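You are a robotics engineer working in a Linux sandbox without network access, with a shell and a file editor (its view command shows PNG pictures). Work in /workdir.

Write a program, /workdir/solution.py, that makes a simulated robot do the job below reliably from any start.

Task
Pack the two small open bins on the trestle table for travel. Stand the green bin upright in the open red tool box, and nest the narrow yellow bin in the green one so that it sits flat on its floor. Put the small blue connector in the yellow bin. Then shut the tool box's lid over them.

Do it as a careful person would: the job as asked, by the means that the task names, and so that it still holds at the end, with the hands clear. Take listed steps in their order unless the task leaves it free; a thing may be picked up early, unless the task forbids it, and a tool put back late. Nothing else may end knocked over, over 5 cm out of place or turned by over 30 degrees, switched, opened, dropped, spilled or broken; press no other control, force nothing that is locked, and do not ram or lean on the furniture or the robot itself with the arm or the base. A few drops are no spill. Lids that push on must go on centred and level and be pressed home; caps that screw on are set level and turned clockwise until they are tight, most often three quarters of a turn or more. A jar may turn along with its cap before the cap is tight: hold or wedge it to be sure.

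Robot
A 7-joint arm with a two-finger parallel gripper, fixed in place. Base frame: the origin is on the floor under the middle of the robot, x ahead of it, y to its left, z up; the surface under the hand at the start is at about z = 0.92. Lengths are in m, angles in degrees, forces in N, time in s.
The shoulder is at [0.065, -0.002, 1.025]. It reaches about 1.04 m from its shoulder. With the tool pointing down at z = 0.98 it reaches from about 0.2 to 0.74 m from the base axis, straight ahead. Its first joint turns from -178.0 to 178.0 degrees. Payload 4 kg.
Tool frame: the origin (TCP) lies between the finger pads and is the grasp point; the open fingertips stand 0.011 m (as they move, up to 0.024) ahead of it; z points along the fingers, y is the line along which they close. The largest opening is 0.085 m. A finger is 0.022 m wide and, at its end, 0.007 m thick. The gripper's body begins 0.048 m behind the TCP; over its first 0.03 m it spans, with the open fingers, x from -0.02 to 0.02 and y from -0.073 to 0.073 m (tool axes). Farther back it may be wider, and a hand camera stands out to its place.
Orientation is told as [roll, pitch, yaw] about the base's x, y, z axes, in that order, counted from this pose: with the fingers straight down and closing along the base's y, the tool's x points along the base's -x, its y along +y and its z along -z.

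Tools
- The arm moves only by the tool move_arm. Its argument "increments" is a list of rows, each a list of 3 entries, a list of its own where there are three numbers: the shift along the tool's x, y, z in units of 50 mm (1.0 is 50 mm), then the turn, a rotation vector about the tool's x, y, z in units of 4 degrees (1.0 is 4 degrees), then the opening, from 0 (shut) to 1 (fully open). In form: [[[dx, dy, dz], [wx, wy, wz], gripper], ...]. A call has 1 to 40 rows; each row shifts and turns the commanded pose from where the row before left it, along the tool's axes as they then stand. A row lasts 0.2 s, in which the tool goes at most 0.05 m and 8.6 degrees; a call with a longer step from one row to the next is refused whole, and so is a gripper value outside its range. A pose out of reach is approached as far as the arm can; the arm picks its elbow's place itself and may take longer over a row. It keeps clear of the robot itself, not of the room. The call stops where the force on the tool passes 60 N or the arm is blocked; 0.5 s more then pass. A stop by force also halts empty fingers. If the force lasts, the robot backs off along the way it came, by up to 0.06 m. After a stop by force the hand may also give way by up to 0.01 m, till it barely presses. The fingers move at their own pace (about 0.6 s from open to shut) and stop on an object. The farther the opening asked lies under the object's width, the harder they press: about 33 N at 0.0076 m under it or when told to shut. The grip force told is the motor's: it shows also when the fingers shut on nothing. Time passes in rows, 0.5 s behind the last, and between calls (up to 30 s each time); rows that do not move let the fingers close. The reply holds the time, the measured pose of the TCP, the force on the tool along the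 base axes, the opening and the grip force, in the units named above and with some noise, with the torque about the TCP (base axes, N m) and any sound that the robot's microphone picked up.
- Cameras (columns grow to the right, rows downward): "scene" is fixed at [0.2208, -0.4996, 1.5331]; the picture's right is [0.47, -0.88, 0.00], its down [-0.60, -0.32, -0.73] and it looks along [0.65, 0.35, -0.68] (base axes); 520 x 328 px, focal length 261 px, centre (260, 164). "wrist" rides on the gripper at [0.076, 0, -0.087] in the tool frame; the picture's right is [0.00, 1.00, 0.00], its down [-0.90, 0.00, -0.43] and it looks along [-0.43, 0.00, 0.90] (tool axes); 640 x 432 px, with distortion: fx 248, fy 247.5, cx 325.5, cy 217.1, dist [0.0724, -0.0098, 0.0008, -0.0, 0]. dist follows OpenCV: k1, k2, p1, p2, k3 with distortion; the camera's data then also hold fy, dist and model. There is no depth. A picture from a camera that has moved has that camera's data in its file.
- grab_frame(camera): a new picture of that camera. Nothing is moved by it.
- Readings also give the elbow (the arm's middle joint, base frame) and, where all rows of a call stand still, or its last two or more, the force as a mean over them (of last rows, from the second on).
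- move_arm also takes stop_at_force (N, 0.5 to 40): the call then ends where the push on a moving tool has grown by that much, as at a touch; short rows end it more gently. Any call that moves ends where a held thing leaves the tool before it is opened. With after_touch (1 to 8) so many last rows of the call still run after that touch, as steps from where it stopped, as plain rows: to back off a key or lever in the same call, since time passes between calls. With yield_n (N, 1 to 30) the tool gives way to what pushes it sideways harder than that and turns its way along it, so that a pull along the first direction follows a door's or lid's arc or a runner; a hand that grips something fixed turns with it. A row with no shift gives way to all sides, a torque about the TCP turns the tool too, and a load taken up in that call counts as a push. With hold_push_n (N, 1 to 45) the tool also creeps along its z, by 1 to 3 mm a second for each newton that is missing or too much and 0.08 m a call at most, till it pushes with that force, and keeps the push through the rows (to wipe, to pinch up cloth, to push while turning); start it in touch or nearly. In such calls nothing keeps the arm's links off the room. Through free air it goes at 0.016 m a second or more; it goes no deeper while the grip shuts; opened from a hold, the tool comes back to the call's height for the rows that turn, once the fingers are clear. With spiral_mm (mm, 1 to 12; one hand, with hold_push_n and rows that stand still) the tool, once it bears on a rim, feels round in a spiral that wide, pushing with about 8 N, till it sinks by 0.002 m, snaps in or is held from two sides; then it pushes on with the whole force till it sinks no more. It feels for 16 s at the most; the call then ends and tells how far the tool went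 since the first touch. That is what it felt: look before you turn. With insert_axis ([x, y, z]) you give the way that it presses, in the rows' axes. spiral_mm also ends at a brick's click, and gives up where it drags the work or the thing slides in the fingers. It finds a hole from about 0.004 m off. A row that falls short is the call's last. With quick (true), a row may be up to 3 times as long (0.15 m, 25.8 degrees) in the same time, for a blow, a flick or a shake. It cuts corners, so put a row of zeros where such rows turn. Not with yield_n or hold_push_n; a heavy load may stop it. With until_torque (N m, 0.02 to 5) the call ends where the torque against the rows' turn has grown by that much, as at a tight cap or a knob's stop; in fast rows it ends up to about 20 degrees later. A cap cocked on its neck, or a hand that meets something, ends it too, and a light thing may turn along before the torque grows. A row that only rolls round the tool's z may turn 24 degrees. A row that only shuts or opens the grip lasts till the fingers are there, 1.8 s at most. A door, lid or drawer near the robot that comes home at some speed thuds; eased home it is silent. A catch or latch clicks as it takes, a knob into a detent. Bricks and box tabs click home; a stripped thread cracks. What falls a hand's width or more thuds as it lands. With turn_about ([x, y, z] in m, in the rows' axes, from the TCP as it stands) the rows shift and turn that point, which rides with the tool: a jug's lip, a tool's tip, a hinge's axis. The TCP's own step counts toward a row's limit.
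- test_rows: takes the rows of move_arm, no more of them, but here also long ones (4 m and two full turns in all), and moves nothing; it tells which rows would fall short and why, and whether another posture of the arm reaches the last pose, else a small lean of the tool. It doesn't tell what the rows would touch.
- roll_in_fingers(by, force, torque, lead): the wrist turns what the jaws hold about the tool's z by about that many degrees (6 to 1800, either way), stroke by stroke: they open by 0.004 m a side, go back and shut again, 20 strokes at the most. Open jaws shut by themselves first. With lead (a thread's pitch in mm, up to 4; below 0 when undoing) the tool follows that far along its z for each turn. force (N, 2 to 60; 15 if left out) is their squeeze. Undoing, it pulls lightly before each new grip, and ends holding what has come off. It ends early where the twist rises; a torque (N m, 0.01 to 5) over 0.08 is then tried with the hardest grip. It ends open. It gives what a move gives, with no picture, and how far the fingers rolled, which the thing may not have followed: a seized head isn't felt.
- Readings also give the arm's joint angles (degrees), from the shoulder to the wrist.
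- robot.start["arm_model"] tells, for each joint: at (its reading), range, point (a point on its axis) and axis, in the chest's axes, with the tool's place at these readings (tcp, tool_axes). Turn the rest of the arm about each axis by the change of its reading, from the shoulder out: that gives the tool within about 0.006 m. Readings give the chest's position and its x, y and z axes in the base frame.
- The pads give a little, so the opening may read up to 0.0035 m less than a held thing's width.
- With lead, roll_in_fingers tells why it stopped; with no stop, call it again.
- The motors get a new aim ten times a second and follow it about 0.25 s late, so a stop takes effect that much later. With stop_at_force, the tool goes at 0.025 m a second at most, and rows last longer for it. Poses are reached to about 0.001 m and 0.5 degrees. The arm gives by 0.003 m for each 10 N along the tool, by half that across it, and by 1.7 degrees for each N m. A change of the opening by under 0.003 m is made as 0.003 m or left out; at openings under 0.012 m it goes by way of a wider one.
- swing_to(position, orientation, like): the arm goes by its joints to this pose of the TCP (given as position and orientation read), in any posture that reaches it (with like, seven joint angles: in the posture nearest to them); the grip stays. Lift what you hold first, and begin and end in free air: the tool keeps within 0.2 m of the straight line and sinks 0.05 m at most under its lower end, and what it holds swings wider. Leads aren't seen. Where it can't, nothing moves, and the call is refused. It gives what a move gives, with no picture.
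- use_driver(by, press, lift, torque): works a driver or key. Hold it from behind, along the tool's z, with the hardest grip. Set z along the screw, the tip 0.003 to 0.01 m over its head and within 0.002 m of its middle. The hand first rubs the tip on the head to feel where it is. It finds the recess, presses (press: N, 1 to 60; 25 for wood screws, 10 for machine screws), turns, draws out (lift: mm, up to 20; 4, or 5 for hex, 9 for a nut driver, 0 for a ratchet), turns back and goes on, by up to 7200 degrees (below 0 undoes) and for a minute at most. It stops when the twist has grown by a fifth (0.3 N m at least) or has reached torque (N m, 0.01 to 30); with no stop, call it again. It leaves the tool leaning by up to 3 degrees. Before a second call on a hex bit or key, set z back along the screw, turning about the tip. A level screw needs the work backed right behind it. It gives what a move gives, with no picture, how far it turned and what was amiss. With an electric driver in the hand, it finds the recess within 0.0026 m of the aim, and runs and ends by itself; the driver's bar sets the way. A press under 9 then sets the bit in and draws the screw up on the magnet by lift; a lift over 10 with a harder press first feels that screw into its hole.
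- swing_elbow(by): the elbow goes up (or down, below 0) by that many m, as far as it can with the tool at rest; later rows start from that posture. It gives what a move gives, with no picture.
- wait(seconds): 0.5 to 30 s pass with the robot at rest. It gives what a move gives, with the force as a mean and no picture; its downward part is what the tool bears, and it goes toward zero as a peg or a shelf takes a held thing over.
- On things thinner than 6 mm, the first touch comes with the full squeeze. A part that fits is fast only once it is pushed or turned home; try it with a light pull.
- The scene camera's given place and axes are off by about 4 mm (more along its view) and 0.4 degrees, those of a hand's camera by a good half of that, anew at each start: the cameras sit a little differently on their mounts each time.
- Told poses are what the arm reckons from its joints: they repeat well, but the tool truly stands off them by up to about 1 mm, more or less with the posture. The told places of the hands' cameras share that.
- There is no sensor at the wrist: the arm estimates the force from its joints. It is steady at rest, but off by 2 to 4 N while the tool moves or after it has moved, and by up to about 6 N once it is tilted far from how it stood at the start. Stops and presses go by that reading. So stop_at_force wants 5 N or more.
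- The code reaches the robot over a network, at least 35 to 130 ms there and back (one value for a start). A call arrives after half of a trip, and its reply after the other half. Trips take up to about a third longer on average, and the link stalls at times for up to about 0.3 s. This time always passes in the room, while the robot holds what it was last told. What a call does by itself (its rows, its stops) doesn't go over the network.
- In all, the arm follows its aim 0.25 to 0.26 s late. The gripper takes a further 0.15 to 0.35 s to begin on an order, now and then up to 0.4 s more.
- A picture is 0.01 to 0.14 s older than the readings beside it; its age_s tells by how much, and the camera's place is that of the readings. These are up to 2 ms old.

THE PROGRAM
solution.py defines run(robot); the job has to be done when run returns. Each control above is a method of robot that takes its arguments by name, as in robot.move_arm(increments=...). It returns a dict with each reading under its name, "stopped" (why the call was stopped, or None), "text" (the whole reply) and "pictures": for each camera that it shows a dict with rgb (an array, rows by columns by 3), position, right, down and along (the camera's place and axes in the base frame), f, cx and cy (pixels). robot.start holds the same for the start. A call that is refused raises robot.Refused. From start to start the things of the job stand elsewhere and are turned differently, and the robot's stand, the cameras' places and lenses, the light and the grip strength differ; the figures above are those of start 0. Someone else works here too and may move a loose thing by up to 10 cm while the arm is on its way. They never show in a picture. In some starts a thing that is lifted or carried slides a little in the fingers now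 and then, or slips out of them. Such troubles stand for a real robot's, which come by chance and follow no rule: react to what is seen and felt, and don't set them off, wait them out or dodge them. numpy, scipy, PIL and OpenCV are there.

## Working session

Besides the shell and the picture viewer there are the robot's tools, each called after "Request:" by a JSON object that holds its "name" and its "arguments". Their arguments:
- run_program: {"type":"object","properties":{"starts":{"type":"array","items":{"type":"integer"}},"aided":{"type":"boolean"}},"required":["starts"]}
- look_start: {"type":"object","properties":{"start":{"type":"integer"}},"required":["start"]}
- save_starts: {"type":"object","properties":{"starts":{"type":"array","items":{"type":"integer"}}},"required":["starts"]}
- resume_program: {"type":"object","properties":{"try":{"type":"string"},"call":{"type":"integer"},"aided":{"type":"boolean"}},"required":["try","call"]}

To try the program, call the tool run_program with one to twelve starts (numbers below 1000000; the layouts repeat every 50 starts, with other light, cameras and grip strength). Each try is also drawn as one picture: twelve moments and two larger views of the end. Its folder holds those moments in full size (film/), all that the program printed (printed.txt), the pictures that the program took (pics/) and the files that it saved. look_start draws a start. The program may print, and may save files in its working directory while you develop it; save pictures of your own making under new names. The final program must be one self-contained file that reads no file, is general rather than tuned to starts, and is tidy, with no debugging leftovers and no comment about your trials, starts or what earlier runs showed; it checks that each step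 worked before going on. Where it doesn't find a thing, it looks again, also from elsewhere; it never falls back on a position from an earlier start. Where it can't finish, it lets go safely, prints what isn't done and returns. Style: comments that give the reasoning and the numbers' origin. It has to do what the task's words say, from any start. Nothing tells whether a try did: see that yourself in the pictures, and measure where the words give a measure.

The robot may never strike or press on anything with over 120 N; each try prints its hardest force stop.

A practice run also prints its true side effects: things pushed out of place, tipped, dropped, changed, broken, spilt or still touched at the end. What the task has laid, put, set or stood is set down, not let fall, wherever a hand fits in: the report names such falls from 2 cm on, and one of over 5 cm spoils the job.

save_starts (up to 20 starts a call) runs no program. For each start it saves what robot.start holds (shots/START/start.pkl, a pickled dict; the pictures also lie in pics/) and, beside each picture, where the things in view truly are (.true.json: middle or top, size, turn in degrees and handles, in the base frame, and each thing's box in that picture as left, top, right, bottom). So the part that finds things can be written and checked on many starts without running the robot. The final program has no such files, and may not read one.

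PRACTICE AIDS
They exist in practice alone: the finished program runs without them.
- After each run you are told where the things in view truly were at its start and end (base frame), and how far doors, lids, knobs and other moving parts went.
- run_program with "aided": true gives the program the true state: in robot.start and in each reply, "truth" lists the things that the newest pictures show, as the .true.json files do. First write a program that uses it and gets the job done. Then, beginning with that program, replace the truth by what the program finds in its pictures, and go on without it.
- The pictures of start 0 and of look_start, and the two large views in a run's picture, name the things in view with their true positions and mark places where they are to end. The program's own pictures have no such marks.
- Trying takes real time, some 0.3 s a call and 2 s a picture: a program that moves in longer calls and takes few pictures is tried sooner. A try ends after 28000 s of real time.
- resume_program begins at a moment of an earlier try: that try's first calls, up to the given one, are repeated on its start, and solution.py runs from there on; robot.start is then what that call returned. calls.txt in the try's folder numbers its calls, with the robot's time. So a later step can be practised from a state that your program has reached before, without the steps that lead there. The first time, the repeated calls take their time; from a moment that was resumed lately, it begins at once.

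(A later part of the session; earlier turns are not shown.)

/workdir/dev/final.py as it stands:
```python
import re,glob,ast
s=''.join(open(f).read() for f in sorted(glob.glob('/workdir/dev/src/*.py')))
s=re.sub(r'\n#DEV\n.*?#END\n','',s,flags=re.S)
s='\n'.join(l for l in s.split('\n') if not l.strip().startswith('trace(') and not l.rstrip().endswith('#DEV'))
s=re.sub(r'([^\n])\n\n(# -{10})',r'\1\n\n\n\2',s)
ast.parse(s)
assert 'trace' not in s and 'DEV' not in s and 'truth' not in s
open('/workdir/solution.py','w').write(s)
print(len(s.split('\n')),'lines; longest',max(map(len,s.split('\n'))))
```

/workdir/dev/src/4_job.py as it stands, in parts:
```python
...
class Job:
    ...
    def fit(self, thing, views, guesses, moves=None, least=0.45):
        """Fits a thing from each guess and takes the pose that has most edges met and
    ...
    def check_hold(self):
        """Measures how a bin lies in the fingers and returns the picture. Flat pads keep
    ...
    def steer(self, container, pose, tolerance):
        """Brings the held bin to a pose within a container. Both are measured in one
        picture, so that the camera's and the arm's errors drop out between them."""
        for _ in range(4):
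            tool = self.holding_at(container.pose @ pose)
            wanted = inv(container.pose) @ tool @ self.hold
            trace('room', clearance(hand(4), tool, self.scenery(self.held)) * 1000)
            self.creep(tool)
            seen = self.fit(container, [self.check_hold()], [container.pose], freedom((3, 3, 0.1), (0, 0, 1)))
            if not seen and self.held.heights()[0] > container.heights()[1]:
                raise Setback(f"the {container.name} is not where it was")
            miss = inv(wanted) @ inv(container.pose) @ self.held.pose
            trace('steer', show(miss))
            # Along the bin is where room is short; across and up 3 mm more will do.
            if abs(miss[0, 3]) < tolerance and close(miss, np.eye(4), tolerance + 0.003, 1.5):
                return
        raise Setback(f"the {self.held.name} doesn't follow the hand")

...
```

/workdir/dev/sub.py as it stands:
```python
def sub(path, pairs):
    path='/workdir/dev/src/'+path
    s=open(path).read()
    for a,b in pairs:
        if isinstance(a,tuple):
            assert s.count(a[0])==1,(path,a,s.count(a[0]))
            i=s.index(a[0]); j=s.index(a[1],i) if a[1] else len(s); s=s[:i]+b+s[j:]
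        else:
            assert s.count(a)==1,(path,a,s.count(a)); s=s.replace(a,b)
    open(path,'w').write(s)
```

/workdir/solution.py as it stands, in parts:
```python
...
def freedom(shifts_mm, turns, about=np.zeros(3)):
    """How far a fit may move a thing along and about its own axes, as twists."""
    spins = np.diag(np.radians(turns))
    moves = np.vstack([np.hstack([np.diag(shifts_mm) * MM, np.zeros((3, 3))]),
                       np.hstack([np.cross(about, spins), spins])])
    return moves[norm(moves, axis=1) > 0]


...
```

```bash
cd /workdir/dev && cat src/2_vision.py
```

```text
# -------------------------------------------------------------------- vision

OTHER, TABLE, RED, YELLOW, GREEN, BLUE, HIDDEN = range(7)


def classify(rgb):
    """Labels the pixels by their colour ratios, which hardly change with shade."""
    smooth = cv2.GaussianBlur(rgb, (0, 0), 0.8)
    # Colour casts are under 10 %, so the brightest nearly grey pixels are white.
    grey = smooth[(smooth.min(2) > 0.75 * smooth.max(2)) & (smooth.min(2) > 120)]
    white = np.full(3, 220.0)
    if len(grey) > 2000:
        white = np.median(grey[grey.sum(1) >= np.median(grey.sum(1))], axis=0)
    level = smooth / white
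    r, g, b = np.log(level + 0.03).transpose(2, 0, 1)    # 0.03 calms the grain in the dark
    redness, blueness = r - g, b - g
    # The limits lie about half way between grey and each thing's measured ratios.
    label = np.full(r.shape, OTHER, np.uint8)
    label[(np.hypot(redness, blueness) < 0.3) & (level.min(2) > 0.3)] = TABLE
    label[(redness > 0.7) & (np.abs(blueness) < 0.45)] = RED
    label[(redness > 0) & (blueness < -0.55)] = YELLOW
    label[(redness < -0.17) & (blueness < -0.1)] = GREEN
    label[(blueness > 0.4) & (redness > -0.9)] = BLUE
    return label


class Camera:
    """Holds a camera's mounting error: its true pose, seen from the told one."""

    def __init__(self):
        self.error = np.eye(4)


class View:
    """One picture, freed of lens distortion and labelled by colour."""

    def __init__(self, shot, camera):
        self.camera, self.wobble = camera, np.eye(4)
        self.focal = np.array([shot["f"], shot.get("fy", shot["f"])])
        self.centre = np.array([shot["cx"], shot["cy"]])
        axes = np.array([shot["right"], shot["down"], shot["along"]]).T
        self.told = frame(shot["position"], Rotation.from_matrix(axes).as_matrix())
        lens = frame((*self.centre, 0), np.diag([*self.focal, 1]))[np.ix_((0, 1, 3), (0, 1, 3))]
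        bend = np.array(shot.get("dist", np.zeros(5)), float)
        rgb = shot["rgb"].astype(np.float32)
        self.rgb = cv2.undistort(rgb, lens, bend)
        self.label = classify(self.rgb)
        self.hidden = cv2.undistort(np.ones_like(rgb[..., 0]), lens, bend) < 0.99
        self.hide(self.hidden)

    @property
    def pose(self):
        return self.told @ self.camera.error @ self.wobble

    def hide(self, mask):
        self.label[mask] = HIDDEN
        # Edges are searched for some pixels around, so they keep further off.
        self.hidden = cv2.dilate((self.label == HIDDEN).astype(np.uint8), np.ones((7, 7))) > 0

    def pixels(self, local):
        return local[:, :2] / np.maximum(local[:, 2:], 1e-3) * self.focal + self.centre

    def lookup(self, image, pixels, outside):
        column, row = np.rint(pixels).astype(int).T
        inside = (column >= 0) & (column < image.shape[1]) & (row >= 0) & (row < image.shape[0])
        values = np.full(len(pixels), outside, image.dtype)
        values[inside] = image[row[inside], column[inside]]
        return values

    def cover(self, outlines, pose):
        """The pixels that convex bodies cover, as a window and a mask within it."""
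        relative = inv(self.pose) @ pose
        hulls = []
        for outline in outlines:
            local = apply(relative, outline)
            local = local[local[:, 2] > 0.01]
            if len(local) > 2:
                hulls.append(cv2.convexHull(self.pixels(local).astype(np.float32))[:, 0])
        spread = np.vstack(hulls) if hulls else np.zeros((1, 2))
        size = self.label.shape[::-1]
        low = np.clip(spread.min(0), 0, size).astype(int)
        high = np.clip(spread.max(0) + 2, low, size).astype(int)
        mask = np.zeros((high - low)[::-1], np.uint8)
        for hull in hulls if mask.size else ():
            cv2.fillConvexPoly(mask, np.rint((hull - low) * 8).astype(np.int32), 1, shift=3)
        return (slice(low[1], high[1]), slice(low[0], high[0])), mask

    def hide_body(self, outlines, pose):
        window, mask = self.cover(outlines, pose)
        whole = np.zeros(self.label.shape, np.uint8)
        whole[window] = mask
        self.hide(cv2.dilate(whole, np.ones((7, 7))) > 0)

    def blobs(self, thing, height):
        """Where patches of the thing's colour and of about its size lie at a height."""
        mask = cv2.morphologyEx((self.label == thing.colour).astype(np.uint8),
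                                cv2.MORPH_CLOSE, np.ones((5, 5)))
        _, _, stats, centres = cv2.connectedComponentsWithStats(mask)
        eye = self.pose[:3, 3]
        for k in 1 + np.argsort(-stats[1:, cv2.CC_STAT_AREA])[:12]:
            ray = self.pose[:3, :3] @ np.append((centres[k] - self.centre) / self.focal, 1)
            if ray[2] < -0.15 and stats[k, cv2.CC_STAT_AREA] >= 12:
                depth = (height - eye[2]) / ray[2]
                area = stats[k, cv2.CC_STAT_AREA] * (depth / self.focal[0]) ** 2
                # It may be mostly hidden, or show its sides as well as its top.
                if 0.08 < area / np.prod(np.sort(thing.shape.size)[1:]) < 5:
                    yield eye + depth * ray


def colour_score(views, colour, outlines):
    """A function of the pose: own colour under the silhouette counts for it, bare
    table against it, and other colours, which may stand in front, a little against."""
    worth = np.full(HIDDEN + 1, -0.3, np.float32)
    worth[[colour, TABLE, HIDDEN]] = 1, -1, 0
    maps = [worth[view.label] for view in views]

    def score(pose):
        covers = (view.cover(outlines, pose) for view in views)
        return sum(float((m[window] * mask).sum()) for m, (window, mask) in zip(maps, covers))
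    return score


def climb(score, pose, moves, scales):
    """Hill climbing along some moves (twists in the thing's frame), in shrinking steps."""
    best = score(pose)
    for scale in scales:
        steps = [twist(sign * scale * move) for move in moves for sign in (1, -1)]
        for _ in range(20):
            value, step = max(((score(pose @ s), s) for s in steps), key=lambda pair: pair[0])
            if value <= best:
                break
            best, pose = value, pose @ step
    return best, pose


def find_edges(view, thing, others, reach):
    """Looks up to reach pixels to both sides of each visible model edge for the real
    one. Only two kinds of edge show in any light: the silhouette, and the border of
    an upward face, which is lit better than what lies beside it. Returns the model
    points, the pixels found, the edge normals, their weights and the weight of all
    the points that were looked for."""
    shape, relative = thing.shape, inv(view.pose) @ thing.pose
    eye = inv(relative)[:3, 3]
    local = apply(relative, shape.points)
    hidden = view.lookup(view.hidden, view.pixels(local), True)
    keep = np.flatnonzero(shape.true_edge & (local[:, 2] > 0.02) & ~hidden)
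    for body in (thing, *others):
        to_body = inv(body.pose) @ thing.pose
        rays = (shape.points[keep] - eye) @ to_body[:3, :3].T
        free = body.shape.cast(apply(to_body, eye), rays)[0]
        keep = keep[free > 1 - (0.3 if body is thing else 2) * MM / norm(rays, axis=1)]
    points, rays = shape.points[keep], shape.points[keep] - eye
    pixels = view.pixels(local[keep])

    # What the rays one pixel to either side meet tells the kind of edge.
    aside = np.cross(rays, shape.directions[keep])
    aside *= (norm(rays, axis=1) / (norm(aside, axis=1) + 1e-12) / view.focal[0])[:, None]
    (depth_a, face_a), (depth_b, face_b) = shape.cast(eye, rays + aside), shape.cast(eye, rays - aside)
    solid_a, solid_b = np.isfinite(depth_a), np.isfinite(depth_b)
    top_a = (face_a @ thing.pose[2, :3] > 0.9) & (np.abs(depth_a - 1) < 0.03)
    top_b = (face_b @ thing.pose[2, :3] > 0.9) & (np.abs(depth_b - 1) < 0.03)
    rim = solid_a != solid_b
    use = rim | (solid_a & solid_b & (top_a != top_b) & (thing.colour != BLUE))    # the connector's top is black
    outward = aside * np.where(np.where(rim, solid_a, top_a), -1, 1)[:, None]
    points, pixels, outward, rim = points[use], pixels[use], outward[use], rim[use]
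    if not len(points):
        return points, pixels, pixels, np.zeros(0), 0
    along = view.pixels(apply(relative, points + shape.spacing * shape.directions[keep][use])) - pixels
    weights = np.minimum(norm(along, axis=1) / 5, 1)    # points under 5 pixels apart share their pixels
    along /= norm(along, axis=1)[:, None] + 1e-12
    normals = along[:, ::-1] * (-1, 1)
    normals *= np.sign(((view.pixels(apply(relative, points + outward)) - pixels) * normals).sum(1))[:, None]

    # Colour profiles across the edge in half pixels, averaged along it against grain.
    offsets = np.arange(-reach - 1.5, reach + 1.51, 0.5)
    across = pixels[:, None] + offsets[:, None] * normals[:, None]
    profile = np.mean([cv2.remap(view.rgb, (across + k * along[:, None]).astype(np.float32), None,
                                 cv2.INTER_LINEAR, borderMode=cv2.BORDER_REPLICATE)
                       for k in range(-2, 3)], axis=0)
    change, offsets = profile[:, 3:] - profile[:, :-3], (offsets[3:] + offsets[:-3]) / 2
    strength = np.where(rim[:, None], norm(change, axis=2), np.maximum(-change.sum(2) / 3 ** 0.5, 0))
    crest = (strength[:, 1:-1] >= strength[:, :-2]) & (strength[:, 1:-1] > strength[:, 2:])
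    best = 1 + (crest * strength[:, 1:-1] * np.exp(-0.5 * (offsets[1:-1] / reach) ** 2)).argmax(1)
    before, peak, after = (strength[np.arange(len(best)), best + k] for k in (-1, 0, 1))
    offset = offsets[best] + 0.25 * (before - after) / np.minimum(before - 2 * peak + after, -1e-6)
    found = pixels + offset.clip(-2 * reach, 2 * reach)[:, None] * normals
    # A step of 6 grey levels is well above the averaged grain. Just inside it must
    # lie the thing's own colour or deep shade, which rules out its neighbours' edges.
    inside = [view.lookup(view.label, found - k * normals, HIDDEN) for k in (2, 4)]
    good = (peak > 6) & crest.any(1)
    good &= (inside[0] == thing.colour) | (inside[1] == thing.colour) | (inside[1] == OTHER)
    return points[good], found[good], normals[good], weights[good], weights.sum()


def freedom(shifts_mm, turns, about=np.zeros(3)):
    """How far a fit may move a thing along and about its own axes, as twists."""
    spins = np.diag(np.radians(turns))
    moves = np.vstack([np.hstack([np.diag(shifts_mm) * MM, np.zeros((3, 3))]),
                       np.hstack([np.cross(about, spins), spins])])
    return moves[norm(moves, axis=1) > 0]


def sliding(pose):
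    """The freedom of a thing that rests on something level, whichever way up it is."""
    return freedom((20, 20, 0.3), (0, 0, 10)) @ np.kron(np.eye(2), pose[:3, :3])


LOOSE = freedom((20, 20, 20), (10, 10, 10))
HINGED = freedom((0, 0, 0), (10, 0, 0))
MOUNT_PLAY = freedom((3, 3, 4), (0.3, 0.3, 0.3))          # the stated error of the hand's camera
ARM_PLAY = freedom((0.6, 0.6, 0.6), (0.1, 0.1, 0.1))      # and of the arm, which differs with its posture


def refine(views, moves, scenery, camera=None, reaches=(8, 5, 3, 2, 2)):
    """Fits things ({thing: its freedom}) to the edges in the views, by robust least
    squares. Several views may each wobble a little to agree; given a camera, its
    mounting error is fitted too. Returns for each thing the share and the number
    of its visible edge points that end within a pixel of a real edge."""
    things = list(moves)
    bases = {**moves, "mount": MOUNT_PLAY * bool(camera), **dict.fromkeys(views, ARM_PLAY * (len(views) > 1))}
    ends = np.cumsum([len(basis) for basis in bases.values()])
    spans = {key: slice(end - len(bases[key]), end) for key, end in zip(bases, ends)}
    starts, mount = [thing.pose for thing in things], camera and camera.error
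    state = np.zeros(ends[-1])

    def update():
        steps = {key: twist(state[spans[key]] @ bases[key]) for key in bases}
        for thing, start in zip(things, starts):
            thing.pose = start @ steps[thing]
        for view in views:
            view.wobble = steps[view]
        if camera:
            camera.error = mount @ steps["mount"]

    update()
    for reach in reaches:
        matches = [(thing, view, find_edges(view, thing, [t for t in scenery if t is not thing], reach))
                   for thing in things for view in views]
        for _ in range(3):
            normal, pull = np.eye(len(state)), -state
            hits, tried = dict.fromkeys(things, 0), dict.fromkeys(things, 1)
            for thing, view, (points, found, normals, weights, total) in matches:
                relative = inv(view.pose) @ thing.pose
                local = apply(relative, points)
                miss = ((view.pixels(local) - found) * normals).sum(1)
                slope = normals * view.focal / local[:, 2:]
                slope = np.column_stack([slope, -(slope * local[:, :2]).sum(1) / local[:, 2]])
                own = slope @ relative[:3, :3]
                rows = np.zeros((len(points), len(state)))
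                rows[:, spans[thing]] = np.hstack([own, np.cross(points, own)]) @ bases[thing].T
                for key in ("mount", view):
                    rows[:, spans[key]] = -np.hstack([slope, np.cross(local, slope)]) @ bases[key].T
                # Neighbouring points err alike, so each counts as if good to only 1.5 pixels.
                weight = weights / 1.5 ** 2 / (1 + (4 * miss / reach) ** 2)
                normal += rows.T @ (rows * weight[:, None])
                pull -= rows.T @ (weight * miss)
                hits[thing] += weights[np.abs(miss) < 1].sum()
                tried[thing] += total
            state += np.linalg.solve(normal, pull)
            update()
    return {thing: (hits[thing] / tried[thing], hits[thing]) for thing in things}


def seeds_for(views, thing, height):
    """The distinct places within the arm's reach where the thing's colour is seen."""
    seeds = []
    for place in (p for view in views for p in view.blobs(thing, height)):
        if norm(place[:2]) < 1 and all(norm(place - seed) > thing.shape.size[0] / 4 for seed in seeds):
            seeds.append(place)
    return seeds


def best_distinct(tries, count):
    """The poses of the best (score, pose), leaving out repeats and those of no worth."""
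    poses = []
    for value, pose in sorted(tries, key=lambda pair: -pair[0]):
        if value > 0 and not any(close(pose, other, 0.01, 10) for other in poses):
            poses.append(pose)
    return poses[:count]


def level_poses(views, thing, level_at, lying=np.eye(4), outlines=None):
    """Poses on a level surface that explain the thing's colour in the views, best
    first. level_at tells that surface's height at a place."""
    shape = thing.shape
    score = colour_score(views, thing.colour, outlines or [shape.outline])
    bottom, middle = apply(lying, shape.corners)[:, 2].min(), apply(lying, shape.middle)
    lying = frame((-middle[0], -middle[1], -bottom)) @ lying

    def level_score(pose):
        return score(pose @ lying)

    moves = freedom(np.array([1, 1, 0]) * shape.size[0] / 8 / MM, (0, 0, 10))
    tries = [climb(level_score, frame((*seed[:2], level_at(seed))) @ turn(Z, yaw), moves[:2], (1,))
             for seed in seeds_for(views, thing, TABLE_TOP + middle[2] - bottom) for yaw in range(0, 360, 30)]
    tries = [climb(level_score, raised(pose, level_at(pose[:3, 3]) - pose[2, 3]), moves, (1, 0.4, 0.15))
             for _, pose in sorted(tries, key=lambda pair: -pair[0])[:4]]
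    return [pose @ lying for pose in best_distinct(tries, 3)]


def tumbled_poses(views, thing):
    """The same for a bin that may lie any way up and on anything; it takes several
    views. A half turn about any axis hardly changes the convex silhouette, so that
    serves to search half of all attitudes, and the true one to try the half turns."""
    shape, moves = thing.shape, freedom((20, 20, 20), (10, 10, 10))
    score = colour_score(views, thing.colour, [shape.outline - shape.middle])
    seeds = seeds_for(views, thing, TABLE_TOP + 0.06)    # about the middle of a bin that leans on the box
    tries = [climb(score, frame(seed) @ turn(Z, yaw) @ turn(X, roll), moves[:3], (1,))
             for seed in seeds for yaw in range(0, 180, 30) for roll in range(0, 180, 30)]
    tries = [climb(score, pose, moves, (1, 0.4)) for pose in best_distinct(tries, 10)]
    score = colour_score(views, thing.colour, [solid - shape.middle for solid in shape.solids])
    flips = [np.eye(4)] + [turn(axis, 180) for axis in (X, Y, Z)]
    tries = [climb(score, pose @ flip, moves, (0.4, 0.15)) for pose in best_distinct(tries, 3) for flip in flips]
    return [pose @ frame(-shape.middle) for pose in best_distinct(tries, 8)]
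```

```bash
cd /workdir/dev && ls /workdir | head -30; ls /workdir/* -d | head; cat summ.py | head -30
```

```text
dev
pics
runs
shots
solution.py
start0
/workdir/dev
/workdir/pics
/workdir/runs
/workdir/shots
/workdir/solution.py
/workdir/start0
from lib import *
import re
for d in sorted(glob.glob(f'/workdir/runs/{sys.argv[1]}_start*'),key=lambda s:int(s.split('start')[1])):
    L=pickle.load(open(d+'/log.pkl','rb')); T=open(d+'/trace.txt').read().split('\n'); th={}
    ev=[]
    for i,(n,k,r) in enumerate(L):
        new=truths(r)
        th.update(new)
    s=' '.join('%s z%.3f t%d'%(n[0],th[n]['centre'][2],th[n]['tilt']) for n in('green','yellow','plug') if n in th)
    if 'plug' in th and 'yellow' in th: s+=' d%.0f'%(1000*norm(np.subtract(th['plug']['centre'],th['yellow']['centre'])[:2]))
    print(d.split('/')[-1],s,'| down',' '.join(t.split()[3]+('*' if len(t.split())>4 else '') for t in T if ' set down' in t),'| room',' '.join('%.0f'%float(t.split()[2]) for t in T if t.split()[1]=='room'),'| rm',' '.join(t.split()[3][1:] for t in T if ' roomiest' in t),'| lid',[t.split()[3] for t in T if t.split()[1]=='lid'])
    for t in T:
        if 'SETBACK' in t:
            i=int(t.split()[0]); j=max(k for k in range(i+1) if 'position' in L[k][2])
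            print('    ',t,L[j][2]['position'],'t',L[j][2]['time'])
    for i,(n,k,r) in enumerate(L):
        if r.get('stopped') and 'left the tool' not in r['stopped'] and k.get('stop_at_force')!=6: print('     STOP',i,r['stopped'][:70],r['force'])
```

```bash
cd /workdir/runs && ls | tail -25; tail -40 021_start66/trace.txt | cut -c1-170; for d in 021_start*; do grep -B1 -A0 'set down' $d/trace.txt | grep -v '^--' | tail -2 | head -1 | cut -c1-120; done
```

```text
017_start61
017_start62
017_start63
018_start61
019_start60
020_start60
020_start61
021_start64
021_start65
021_start66
021_start67
021_start68
021_start69
021_start70
021_start71
021_start72
021_start73
021_start74
021_start75
022_start100
022_start104
022_start76
022_start77
022_start78
022_start79
47 hold [1.1 -31.8 49.0 0.2 -179.6 -0.0] 4.00
47 fit green  0.85 171 [-0.4 -0.0 0.1 -0.0 -0.0 -0.4] err [-2.0 0.6 0.2] yaw 0.4 tilt 0.0/0
47 steer [0.7 -0.3 -0.3 -0.0 0.0 0.3]
49 room 13.48
51 fit yellow 0.84 125 [0.9 0.1 1.1 0.0 -0.1 0.4] err [-2.1 0.5 1.8] yaw -0.2 tilt 0.1/0
51 hold [0.2 -31.6 48.0 -0.3 -179.6 0.0] 4.00
51 fit green  0.80 159 [-0.5 -0.1 0.1 -0.0 -0.0 0.0] err [-1.9 0.1 0.3] yaw 0.4 tilt 0.0/0
51 steer [1.4 0.3 1.0 -0.0 -0.1 0.3]
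52 set down 3.14 the force on the tool changed by as much as was asked
59 fit yellow 0.97 511 [0.0 -0.7 -1.7 -0.6 -0.2 -0.2] err [-0.9 0.3 1.2] yaw 0.3 tilt 0.5/0
59 fit yellow 0.96 505 [-0.0 0.2 0.2 0.0 0.0 -0.0] err [-1.1 0.3 0.0] yaw 0.3 tilt 0.0/0
59 roomiest room/cost/clutter/spin/lean [8.0 0.5 0.0 246.4 5.0] 33.40
61 fit blue c 0.85 22 [0.2 1.4 0.0 0.0 0.0 -1.7] err [-1.4 1.3 -0.0] yaw 1.4 tilt 0.0/0
63 fit blue c 0.70 22 [-0.8 -0.4 -0.0 0.0 0.0 -2.4] err [-2.0 0.6 -0.0] yaw -1.0 tilt 0.0/0
65 grip 18.30
67 roomiest room/cost/clutter/spin/lean [2.3 0.0 1.4 173.9 6.0] 27.30
69 fit yellow 0.90 288 [0.2 -0.2 0.1 -0.0 -0.0 0.2] err [-0.9 0.4 0.1] yaw 0.5 tilt 0.0/0
72 set down 0.97 the force on the tool changed by as much as was asked
79 fit blue c 0.70 36 [0.1 0.3 0.0 0.0 0.0 -1.1] err [-1.3 0.7 -1.3] yaw -1.6 tilt 0.0/0
79 fit blue c 0.72 37 [-0.1 -0.3 0.0 0.0 0.0 -1.2] err [-1.3 0.7 -1.3] yaw 178.3 tilt 0.0/0
79 fit blue c 0.72 37 [-0.1 -0.3 0.0 0.0 0.0 -1.2] err [-1.3 0.7 -1.3] yaw 178.3 tilt 0.0/0
79 fit blue c 0.70 36 [0.1 0.3 0.0 0.0 0.0 -1.1] err [-1.3 0.7 -1.3] yaw -1.6 tilt 0.0/0
79 fit blue c 0.71 33 [-4.9 0.0 0.2 0.0 2.4 0.0] err [-2.5 -1.5 -4.7] yaw 91.9 tilt 90.0/0
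79 fit blue c 0.65 30 [4.2 0.0 0.2 0.0 0.4 0.0] err [-2.8 -1.3 -4.7] yaw -90.1 tilt 90.0/0
79 fit blue c 0.67 31 [2.4 0.0 -0.0 0.0 0.5 0.0] err [-2.8 -1.4 -4.7] yaw -90.5 tilt 90.0/0
79 fit blue c 0.71 33 [-3.1 0.0 0.4 0.0 2.9 0.0] err [-2.5 -1.5 -4.7] yaw 91.9 tilt 90.0/0
79 fit blue c 0.67 27 [0.0 -0.3 -0.6 -3.9 0.0 0.0] err [-1.6 1.1 -1.9] yaw 4.9 tilt 90.0/0
79 fit blue c 0.73 31 [0.0 0.1 1.1 1.2 0.0 -0.0] err [-2.2 0.9 -1.9] yaw 179.8 tilt 90.0/0
79 fit blue c 0.73 31 [0.0 -0.1 -0.0 1.1 0.0 -0.0] err [-2.2 1.0 -1.9] yaw 178.9 tilt 90.0/0
79 fit blue c 0.66 27 [0.0 -0.4 0.3 -5.1 0.0 0.0] err [-1.8 1.2 -1.9] yaw 5.1 tilt 90.0/0
81 fit red to 0.68 188 [-0.4 -0.9 0.0 0.0 0.0 -0.2] err [-2.7 1.2 -0.5] yaw 0.4 tilt 0.0/0
81 fit red to 0.68 187 [-1.7 -4.1 0.0 0.0 0.0 0.4] err [-2.6 1.2 -0.5] yaw 0.4 tilt 0.0/0
81 fit lid 0.60 63 [0.0 0.0 -0.0 -1.9 -0.0 -0.0] 
81 fit lid 0.60 63 [0.0 0.0 -0.0 -1.9 -0.0 -0.0] 
81 lid 100 101.90
89 fit red to 0.58 74 [-3.1 1.6 -0.0 0.0 0.0 -0.7] err [-1.1 4.5 -0.5] yaw -0.3 tilt 0.0/0
89 fit red to 0.58 75 [-2.2 -0.5 -0.0 0.0 0.0 -0.3] err [-1.1 4.6 -0.5] yaw -0.3 tilt 0.0/0
89 fit lid 0.47 113 [0.0 0.0 0.0 1.0 -0.0 -0.0] 
89 fit lid 0.47 113 [0.0 0.0 0.0 1.0 -0.0 -0.0] 
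89 lid 0 -0.96
94 fit yellow 0.87 264 [0.1 0.8 0.2 -0.0 -0.0 0.0] err [-0.5 -1.1 -0.0] yaw -0.2 tilt 0.0/0
95 fit yellow 0.89 275 [0.1 0.8 0.2 -0.0 0.0 -0.2] err [-1.1 1.1 -0.1] yaw -0.5 tilt 0.0/0
69 fit yellow 0.90 288 [0.2 -0.2 0.1 -0.0 -0.0 0.2] err [-0.9 0.4 0.1] yaw 0.5 tilt 0.0/0
70 fit yellow 0.70 221 [-0.2 0.5 0.1 -0.0 -0.0 0.0] err [-1.1 0.8 0.5] yaw -0.1 tilt 0.0/0
73 fit yellow 0.90 287 [-0.4 0.5 0.4 -0.0 -0.0 0.1] err [-0.8 -0.6 0.5] yaw 0.3 tilt 0.0/0
78 fit yellow 0.88 272 [0.3 -0.1 0.2 -0.0 -0.0 0.1] err [-1.0 -0.5 0.3] yaw 0.1 tilt 0.0/0
75 fit yellow 0.78 254 [-0.2 0.6 0.2 -0.0 -0.0 0.1] err [-1.7 0.4 0.3] yaw 0.4 tilt 0.0/0
76 fit yellow 0.84 269 [-0.4 0.6 0.0 0.0 -0.0 0.1] err [0.6 -0.2 0.1] yaw 0.2 tilt 0.0/0
92 fit yellow 0.83 254 [-0.2 0.6 0.3 -0.0 -0.0 0.1] err [-1.1 1.8 0.4] yaw -0.4 tilt 0.0/0
101 fit yellow 0.66 200 [0.3 0.3 0.1 0.0 0.0 -0.0] err [0.2 -1.2 0.2] yaw 0.3 tilt 0.0/0
77 fit yellow 0.63 191 [-0.8 1.1 0.2 -0.0 -0.0 0.1] err [-0.2 0.5 0.1] yaw 0.6 tilt 0.0/0
77 fit yellow 0.60 191 [-0.6 0.8 0.2 -0.0 -0.0 0.1] err [-0.9 -1.1 0.6] yaw 0.1 tilt 0.0/0
```

```bash
cd /workdir/dev && cp -r src src_v4 && python - <<'E'
from sub import sub
sub('4_job.py',[("""            seen = self.fit(container, [self.check_hold()], [container.pose], freedom((3, 3, 0.1), (0, 0, 1)))
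""","""            view = self.check_hold()    # the held bin shades many of the container's edges
            seen = self.fit(container, [view], [container.pose], freedom((3, 3, 0.1), (0, 0, 1)), least=0.35)
""")])
E
python final.py; cd /workdir; python - <<'E'
import ast,re
s=open('solution.py').read()
t=ast.parse(s)
names=set()
for n in ast.walk(t):
    if isinstance(n,(ast.FunctionDef,ast.ClassDef)): names.add(n.name)
for n in t.body:
    if isinstance(n,ast.Assign):
        for x in ast.walk(n.targets[0]):
            if isinstance(x,ast.Name): names.add(x.id)
for n in sorted(names):
    if len(re.findall(r'\b'+n+r'\b',s))<2: print('unused',n)
# unused locals
for f in ast.walk(t):
    if isinstance(f,ast.FunctionDef):
        st={x.id for x in ast.walk(f) if isinstance(x,ast.Name) and isinstance(x.ctx,ast.Store)}
        ld={x.id for x in ast.walk(f) if isinstance(x,ast.Name) and isinstance(x.ctx,ast.Load)}
        ar={a.arg for a in f.args.args}
        u=(st|ar)-ld-{'_','self'}
        if u: print(f.name,u)
E
grep -n "open(\|start \|trial\|run [0-9]" solution.py | head
```

```text
1314 lines; longest 118
491:        for thing, start in zip(things, starts):
492:            thing.pose = start @ steps[thing]
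995:        start = thing.shape.corners[thing.shape.corners[:, 2] > height - MM, 1].min()
998:            point = frame((end * (length - LEDGE / 2), start + along * (width - start), height - WALL / 2))
```

Request:
{"name": "run_program", "arguments": {"starts": [126,129]}}

```text
start 126: the program ran to its end; ended at 232 s after 109 calls; force stops 0; side effects: none; picture: runs/023_start126/film.png
truly, at the start (base frame, m): parts bin middle [0.395, 0.094, 0.96], turned -104.0 degrees; red tool box inside top [0.68, -0.05, 0.927], turned -90.0 degrees; parts bin middle [0.428, -0.164, 0.947], turned 77.0 degrees; battery connector middle [0.71, -0.239, 0.932], turned 142.0 degrees; red tool box lid middle [0.828, -0.05, 1.105], turned to 100.0 degrees (shut 0.0, open 100.0); red tool box latch middle [0.57, -0.185, 0.994], turned to 80.0 degrees (shut 0.0, open 80.0); battery lead middle [0.321, -0.319, 0.93], turned -90.0 degrees; red tool box middle [0.67, -0.05, 0.964], turned -90.0 degrees; hexacopter fifth motor middle [0.629, 0.202, 1.039], turned to 0.0 degrees (shut 0.0, open 360.0); satellite antenna middle [0.44, -0.35, 0.949], turned -90.0 degrees; far right folding arm middle [0.606, 0.263, 1.195], turned to -0.0 degrees (shut 0.0, open 72.0)
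truly, at the end (base frame, m): red tool box lid middle [0.678, -0.05, 1.036], turned to -0.0 degrees (shut 0.0, open 100.0); red tool box latch middle [0.57, -0.185, 0.994], turned to 80.0 degrees (shut 0.0, open 80.0); satellite antenna middle [0.44, -0.35, 0.949], turned -90.0 degrees; battery lead middle [0.321, -0.319, 0.93], turned -90.0 degrees; red tool box middle [0.67, -0.05, 0.964], turned -90.0 degrees; hexacopter fifth motor middle [0.629, 0.202, 1.039], turned to 0.0 degrees (shut 0.0, open 360.0); far right folding arm middle [0.606, 0.263, 1.195], turned to -0.0 degrees (shut 0.0, open 72.0); right folding arm middle [0.331, 0.355, 1.193], turned to -0.0 degrees (shut 0.0, open 70.0)
truly, parts that move: red tool box lid turns from 0 (shut) to 100 (open) degrees: 100 at the start, -0 to 100 on the way, -0 at the end; red tool box latch turns from 0 (shut) to 80 (open) degrees: 80 at the start, 80 to 80 on the way, 80 at the end; hexacopter fifth motor turns from 0 (shut) to 360 (open) degrees: 0 at the start, 0 to 0 on the way, 0 at the end; far right folding arm turns from 0 (shut) to 72 (open) degrees: -0 at the start, -0 to -0 on the way, -0 at the end; hexacopter fourth motor turns from 0 (shut) to 360 (open) degrees: 0 at the start, 0 to 0 on the way, 0 at the end; right folding arm turns from 0 (shut) to 70 (open) degrees: -0 at the start, -0 to -0 on the way, -0 at the end; flat blue case latch turns from 0 (shut) to 80 (open) degrees: -0 at the start, -0 to -0 on the way, -0 at the end; far left folding arm turns from 0 (shut) to 64 (open) degrees: -0 at the start, -0 to -0 on the way, -0 at the end
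Trying again: the blue connector is not in sight.
Done.

start 129: the program ran to its end; ended at 188 s after 95 calls; force stops 0; side effects: none; picture: runs/023_start129/film.png
truly, at the start (base frame, m): parts bin middle [0.461, 0.042, 0.96], turned 66.0 degrees; red tool box inside top [0.73, -0.05, 0.927], turned -90.0 degrees; parts bin middle [0.425, -0.191, 0.947], turned -34.0 degrees; battery connector middle [0.669, -0.319, 0.932], turned -23.0 degrees; red tool box lid middle [0.878, -0.05, 1.105], turned to 100.0 degrees (shut 0.0, open 100.0); red tool box latch middle [0.62, -0.185, 0.994], turned to 80.0 degrees (shut 0.0, open 80.0); battery lead middle [0.371, -0.319, 0.93], turned -90.0 degrees; satellite antenna middle [0.49, -0.35, 0.949], turned -90.0 degrees; hexacopter fourth motor middle [0.324, 0.311, 1.044], turned to 0.0 degrees (shut 0.0, open 360.0); red tool box middle [0.72, -0.05, 0.964], turned -90.0 degrees; hexacopter fifth motor middle [0.679, 0.202, 1.039], turned to 0.0 degrees (shut 0.0, open 360.0); right folding arm middle [0.381, 0.355, 1.193], turned to -0.0 degrees (shut 0.0, open 70.0); far right folding arm middle [0.656, 0.263, 1.195], turned to -0.0 degrees (shut 0.0, open 72.0)
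truly, at the end (base frame, m): red tool box lid middle [0.728, -0.05, 1.036], turned to -0.0 degrees (shut 0.0, open 100.0); red tool box latch middle [0.62, -0.185, 0.994], turned to 80.0 degrees (shut 0.0, open 80.0); satellite antenna middle [0.49, -0.35, 0.949], turned -90.0 degrees; battery lead middle [0.371, -0.319, 0.93], turned -90.0 degrees; red tool box middle [0.72, -0.05, 0.964], turned -90.0 degrees; hexacopter fifth motor middle [0.679, 0.202, 1.039], turned to 0.0 degrees (shut 0.0, open 360.0); far right folding arm middle [0.656, 0.263, 1.195], turned to -0.0 degrees (shut 0.0, open 72.0); hexacopter fourth motor middle [0.324, 0.311, 1.044], turned to 0.0 degrees (shut 0.0, open 360.0)
truly, parts that move: red tool box lid turns from 0 (shut) to 100 (open) degrees: 100 at the start, -0 to 100 on the way, -0 at the end; red tool box latch turns from 0 (shut) to 80 (open) degrees: 80 at the start, 80 to 80 on the way, 80 at the end; hexacopter fourth motor turns from 0 (shut) to 360 (open) degrees: 0 at the start, 0 to 0 on the way, 0 at the end; hexacopter fifth motor turns from 0 (shut) to 360 (open) degrees: 0 at the start, 0 to 0 on the way, 0 at the end; right folding arm turns from 0 (shut) to 70 (open) degrees: -0 at the start, -0 to -0 on the way, -0 at the end; far right folding arm turns from 0 (shut) to 72 (open) degrees: -0 at the start, -0 to -0 on the way, -0 at the end; flat blue case latch turns from 0 (shut) to 80 (open) degrees: -0 at the start, -0 to -0 on the way, -0 at the end; far left folding arm turns from 0 (shut) to 64 (open) degrees: -0 at the start, -0 to -0 on the way, -0 at the end
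Done.
```

View /workdir/runs/023_start126/film.png

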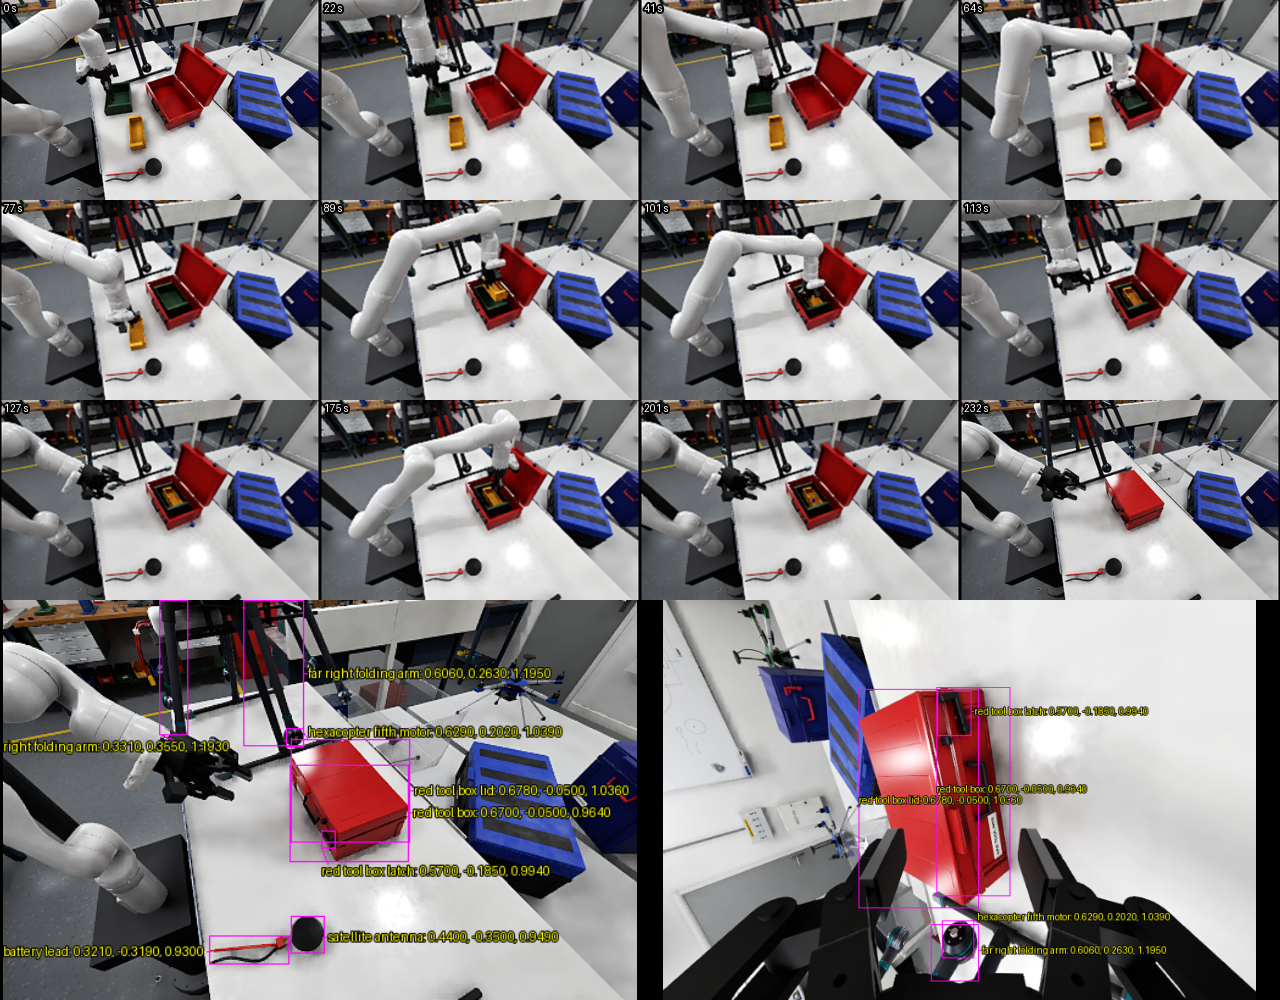

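```bash
cd /workdir/runs/023_start126; ls; ls pics | head -80 | tr '\n' ' '; ls film; cat calls.txt | cut -c1-140 | sed -n 50,112p
```

```text
calls.txt
film
film.png
pics
printed.txt
solution.py
000_scene.json 000_scene.png 000_wrist.json 000_wrist.png 004_wrist.json 004_wrist.png 006_wrist.json 006_wrist.png 009_wrist.json 009_wrist.png 011_wrist.json 011_wrist.png 014_wrist.json 014_wrist.png 016_wrist.json 016_wrist.png 021_wrist.json 021_wrist.png 024_wrist.json 024_wrist.png 026_wrist.json 026_wrist.png 029_wrist.json 029_wrist.png 037_wrist.json 037_wrist.png 039_wrist.json 039_wrist.png 041_wrist.json 041_wrist.png 045_wrist.json 045_wrist.png 050_wrist.json 050_wrist.png 052_wrist.json 052_wrist.png 055_wrist.json 055_wrist.png 057_wrist.json 057_wrist.png 059_wrist.json 059_wrist.png 064_wrist.json 064_wrist.png 072_wrist.json 072_wrist.png 074_wrist.json 074_wrist.png 079_wrist.json 079_wrist.png 081_wrist.json 081_wrist.png 084_wrist.json 084_wrist.png 087_wrist.json 087_wrist.png 090_wrist.json 090_wrist.png 093_wrist.json 093_wrist.png 095_wrist.json 095_wrist.png 098_wrist.json 098_wrist.png 100_wrist.json 100_wrist.png 104_wrist.json 104_wrist.png 107_wrist.json 107_wrist.png 116_wrist.json 116_wrist.png 118_wrist.json 118_wrist.png 121_wrist.json 121_wrist.png 131_wrist.json 131_wrist.png 00_0s.png
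01_22s.png
02_41s.png
03_64s.png
04_77s.png
05_89s.png
06_101s.png
07_113s.png
08_127s.png
09_175s.png
10_201s.png
11_232s.png
50 96.8 s move_arm
51 97.5 s move_arm
52 97.6 s grab_frame
53 101.0 s move_arm
54 102.1 s move_arm
55 104.0 s move_arm
56 105.6 s move_arm
57 107.3 s move_arm
58 107.4 s grab_frame
59 108.7 s move_arm
60 108.7 s grab_frame
61 110.0 s move_arm
62 112.4 s move_arm
63 113.2 s move_arm
64 113.2 s grab_frame
65 116.5 s move_arm
66 116.6 s grab_frame
67 119.9 s move_arm
68 119.9 s grab_frame
69 127.4 s move_arm
70 127.5 s grab_frame
71 132.4 s move_arm
72 133.2 s move_arm
73 133.2 s grab_frame
74 136.5 s move_arm
75 136.6 s grab_frame
76 139.8 s move_arm
77 139.9 s grab_frame
78 156.3 s move_arm
79 156.3 s grab_frame
80 158.6 s move_arm
81 158.7 s grab_frame
82 161.4 s move_arm
83 162.8 s move_arm
84 163.7 s move_arm
85 163.8 s grab_frame
86 174.7 s move_arm
87 174.8 s grab_frame
88 178.3 s move_arm
89 180.0 s move_arm
90 185.2 s move_arm
91 186.6 s move_arm
92 188.7 s move_arm
93 190.5 s move_arm
94 192.4 s move_arm
95 192.5 s grab_frame
96 193.7 s move_arm
97 193.7 s grab_frame
98 200.9 s move_arm
99 201.0 s grab_frame
100 205.2 s move_arm
101 206.3 s wait
102 209.8 s move_arm
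103 222.4 s move_arm
104 226.1 s move_arm
105 227.8 s move_arm
106 229.0 s move_arm
107 230.9 s move_arm
108 231.0 s grab_frame
109 232.4 s move_arm
```

```bash
cd /workdir/dev && cat > verify.py <<'E'
"""contact sheet: the last picture looking down before the lid step, for each try; plus independent free fit"""
import sys,glob,json,numpy as np,cv2
from PIL import Image
sys.path.insert(0,'/workdir')
dirs=[d for a in sys.argv[1:] for d in sorted(glob.glob(f'/workdir/runs/{a}*'),key=lambda s:int(s.split('start')[1]))]
tiles=[]
for d in dirs:
    P=sorted(glob.glob(d+'/pics/*_wrist.png'))
    # last four: two looking down, slanted before the lid, slanted after it
    for p in P[-4:-2]:
        im=np.array(Image.open(p).convert('RGB'))[20:360,120:540]
        im=(255*(im/255.)**0.7).astype(np.uint8).copy()
        cv2.putText(im,d.split('/')[-1]+' '+p.split('/')[-1][:3],(4,18),0,0.55,(0,0,255),2)
        tiles.append(im)
while len(tiles)%4: tiles.append(tiles[0]*0)
Image.fromarray(np.vstack([np.hstack(tiles[i:i+4]) for i in range(0,len(tiles),4)])).save('/workdir/dev/v.png')
E
python verify.py 023; cat /workdir/runs/023_start126/pics/116_wrist.json | head -c 600
```

```text
{"position": [0.7605, -0.0943, 1.2037], "right": [-0.2782, -0.9487, -0.1501], "down": [-0.9186, 0.2172, 0.3302], "along": [-0.2807, 0.2298, -0.9319], "f": 248.0, "cx": 325.5, "cy": 217.1, "fy": 247.5, "dist": [0.0724, -0.0098, 0.0008, -0.0, 0], "model": "radial", "age_s": 0.073}
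```

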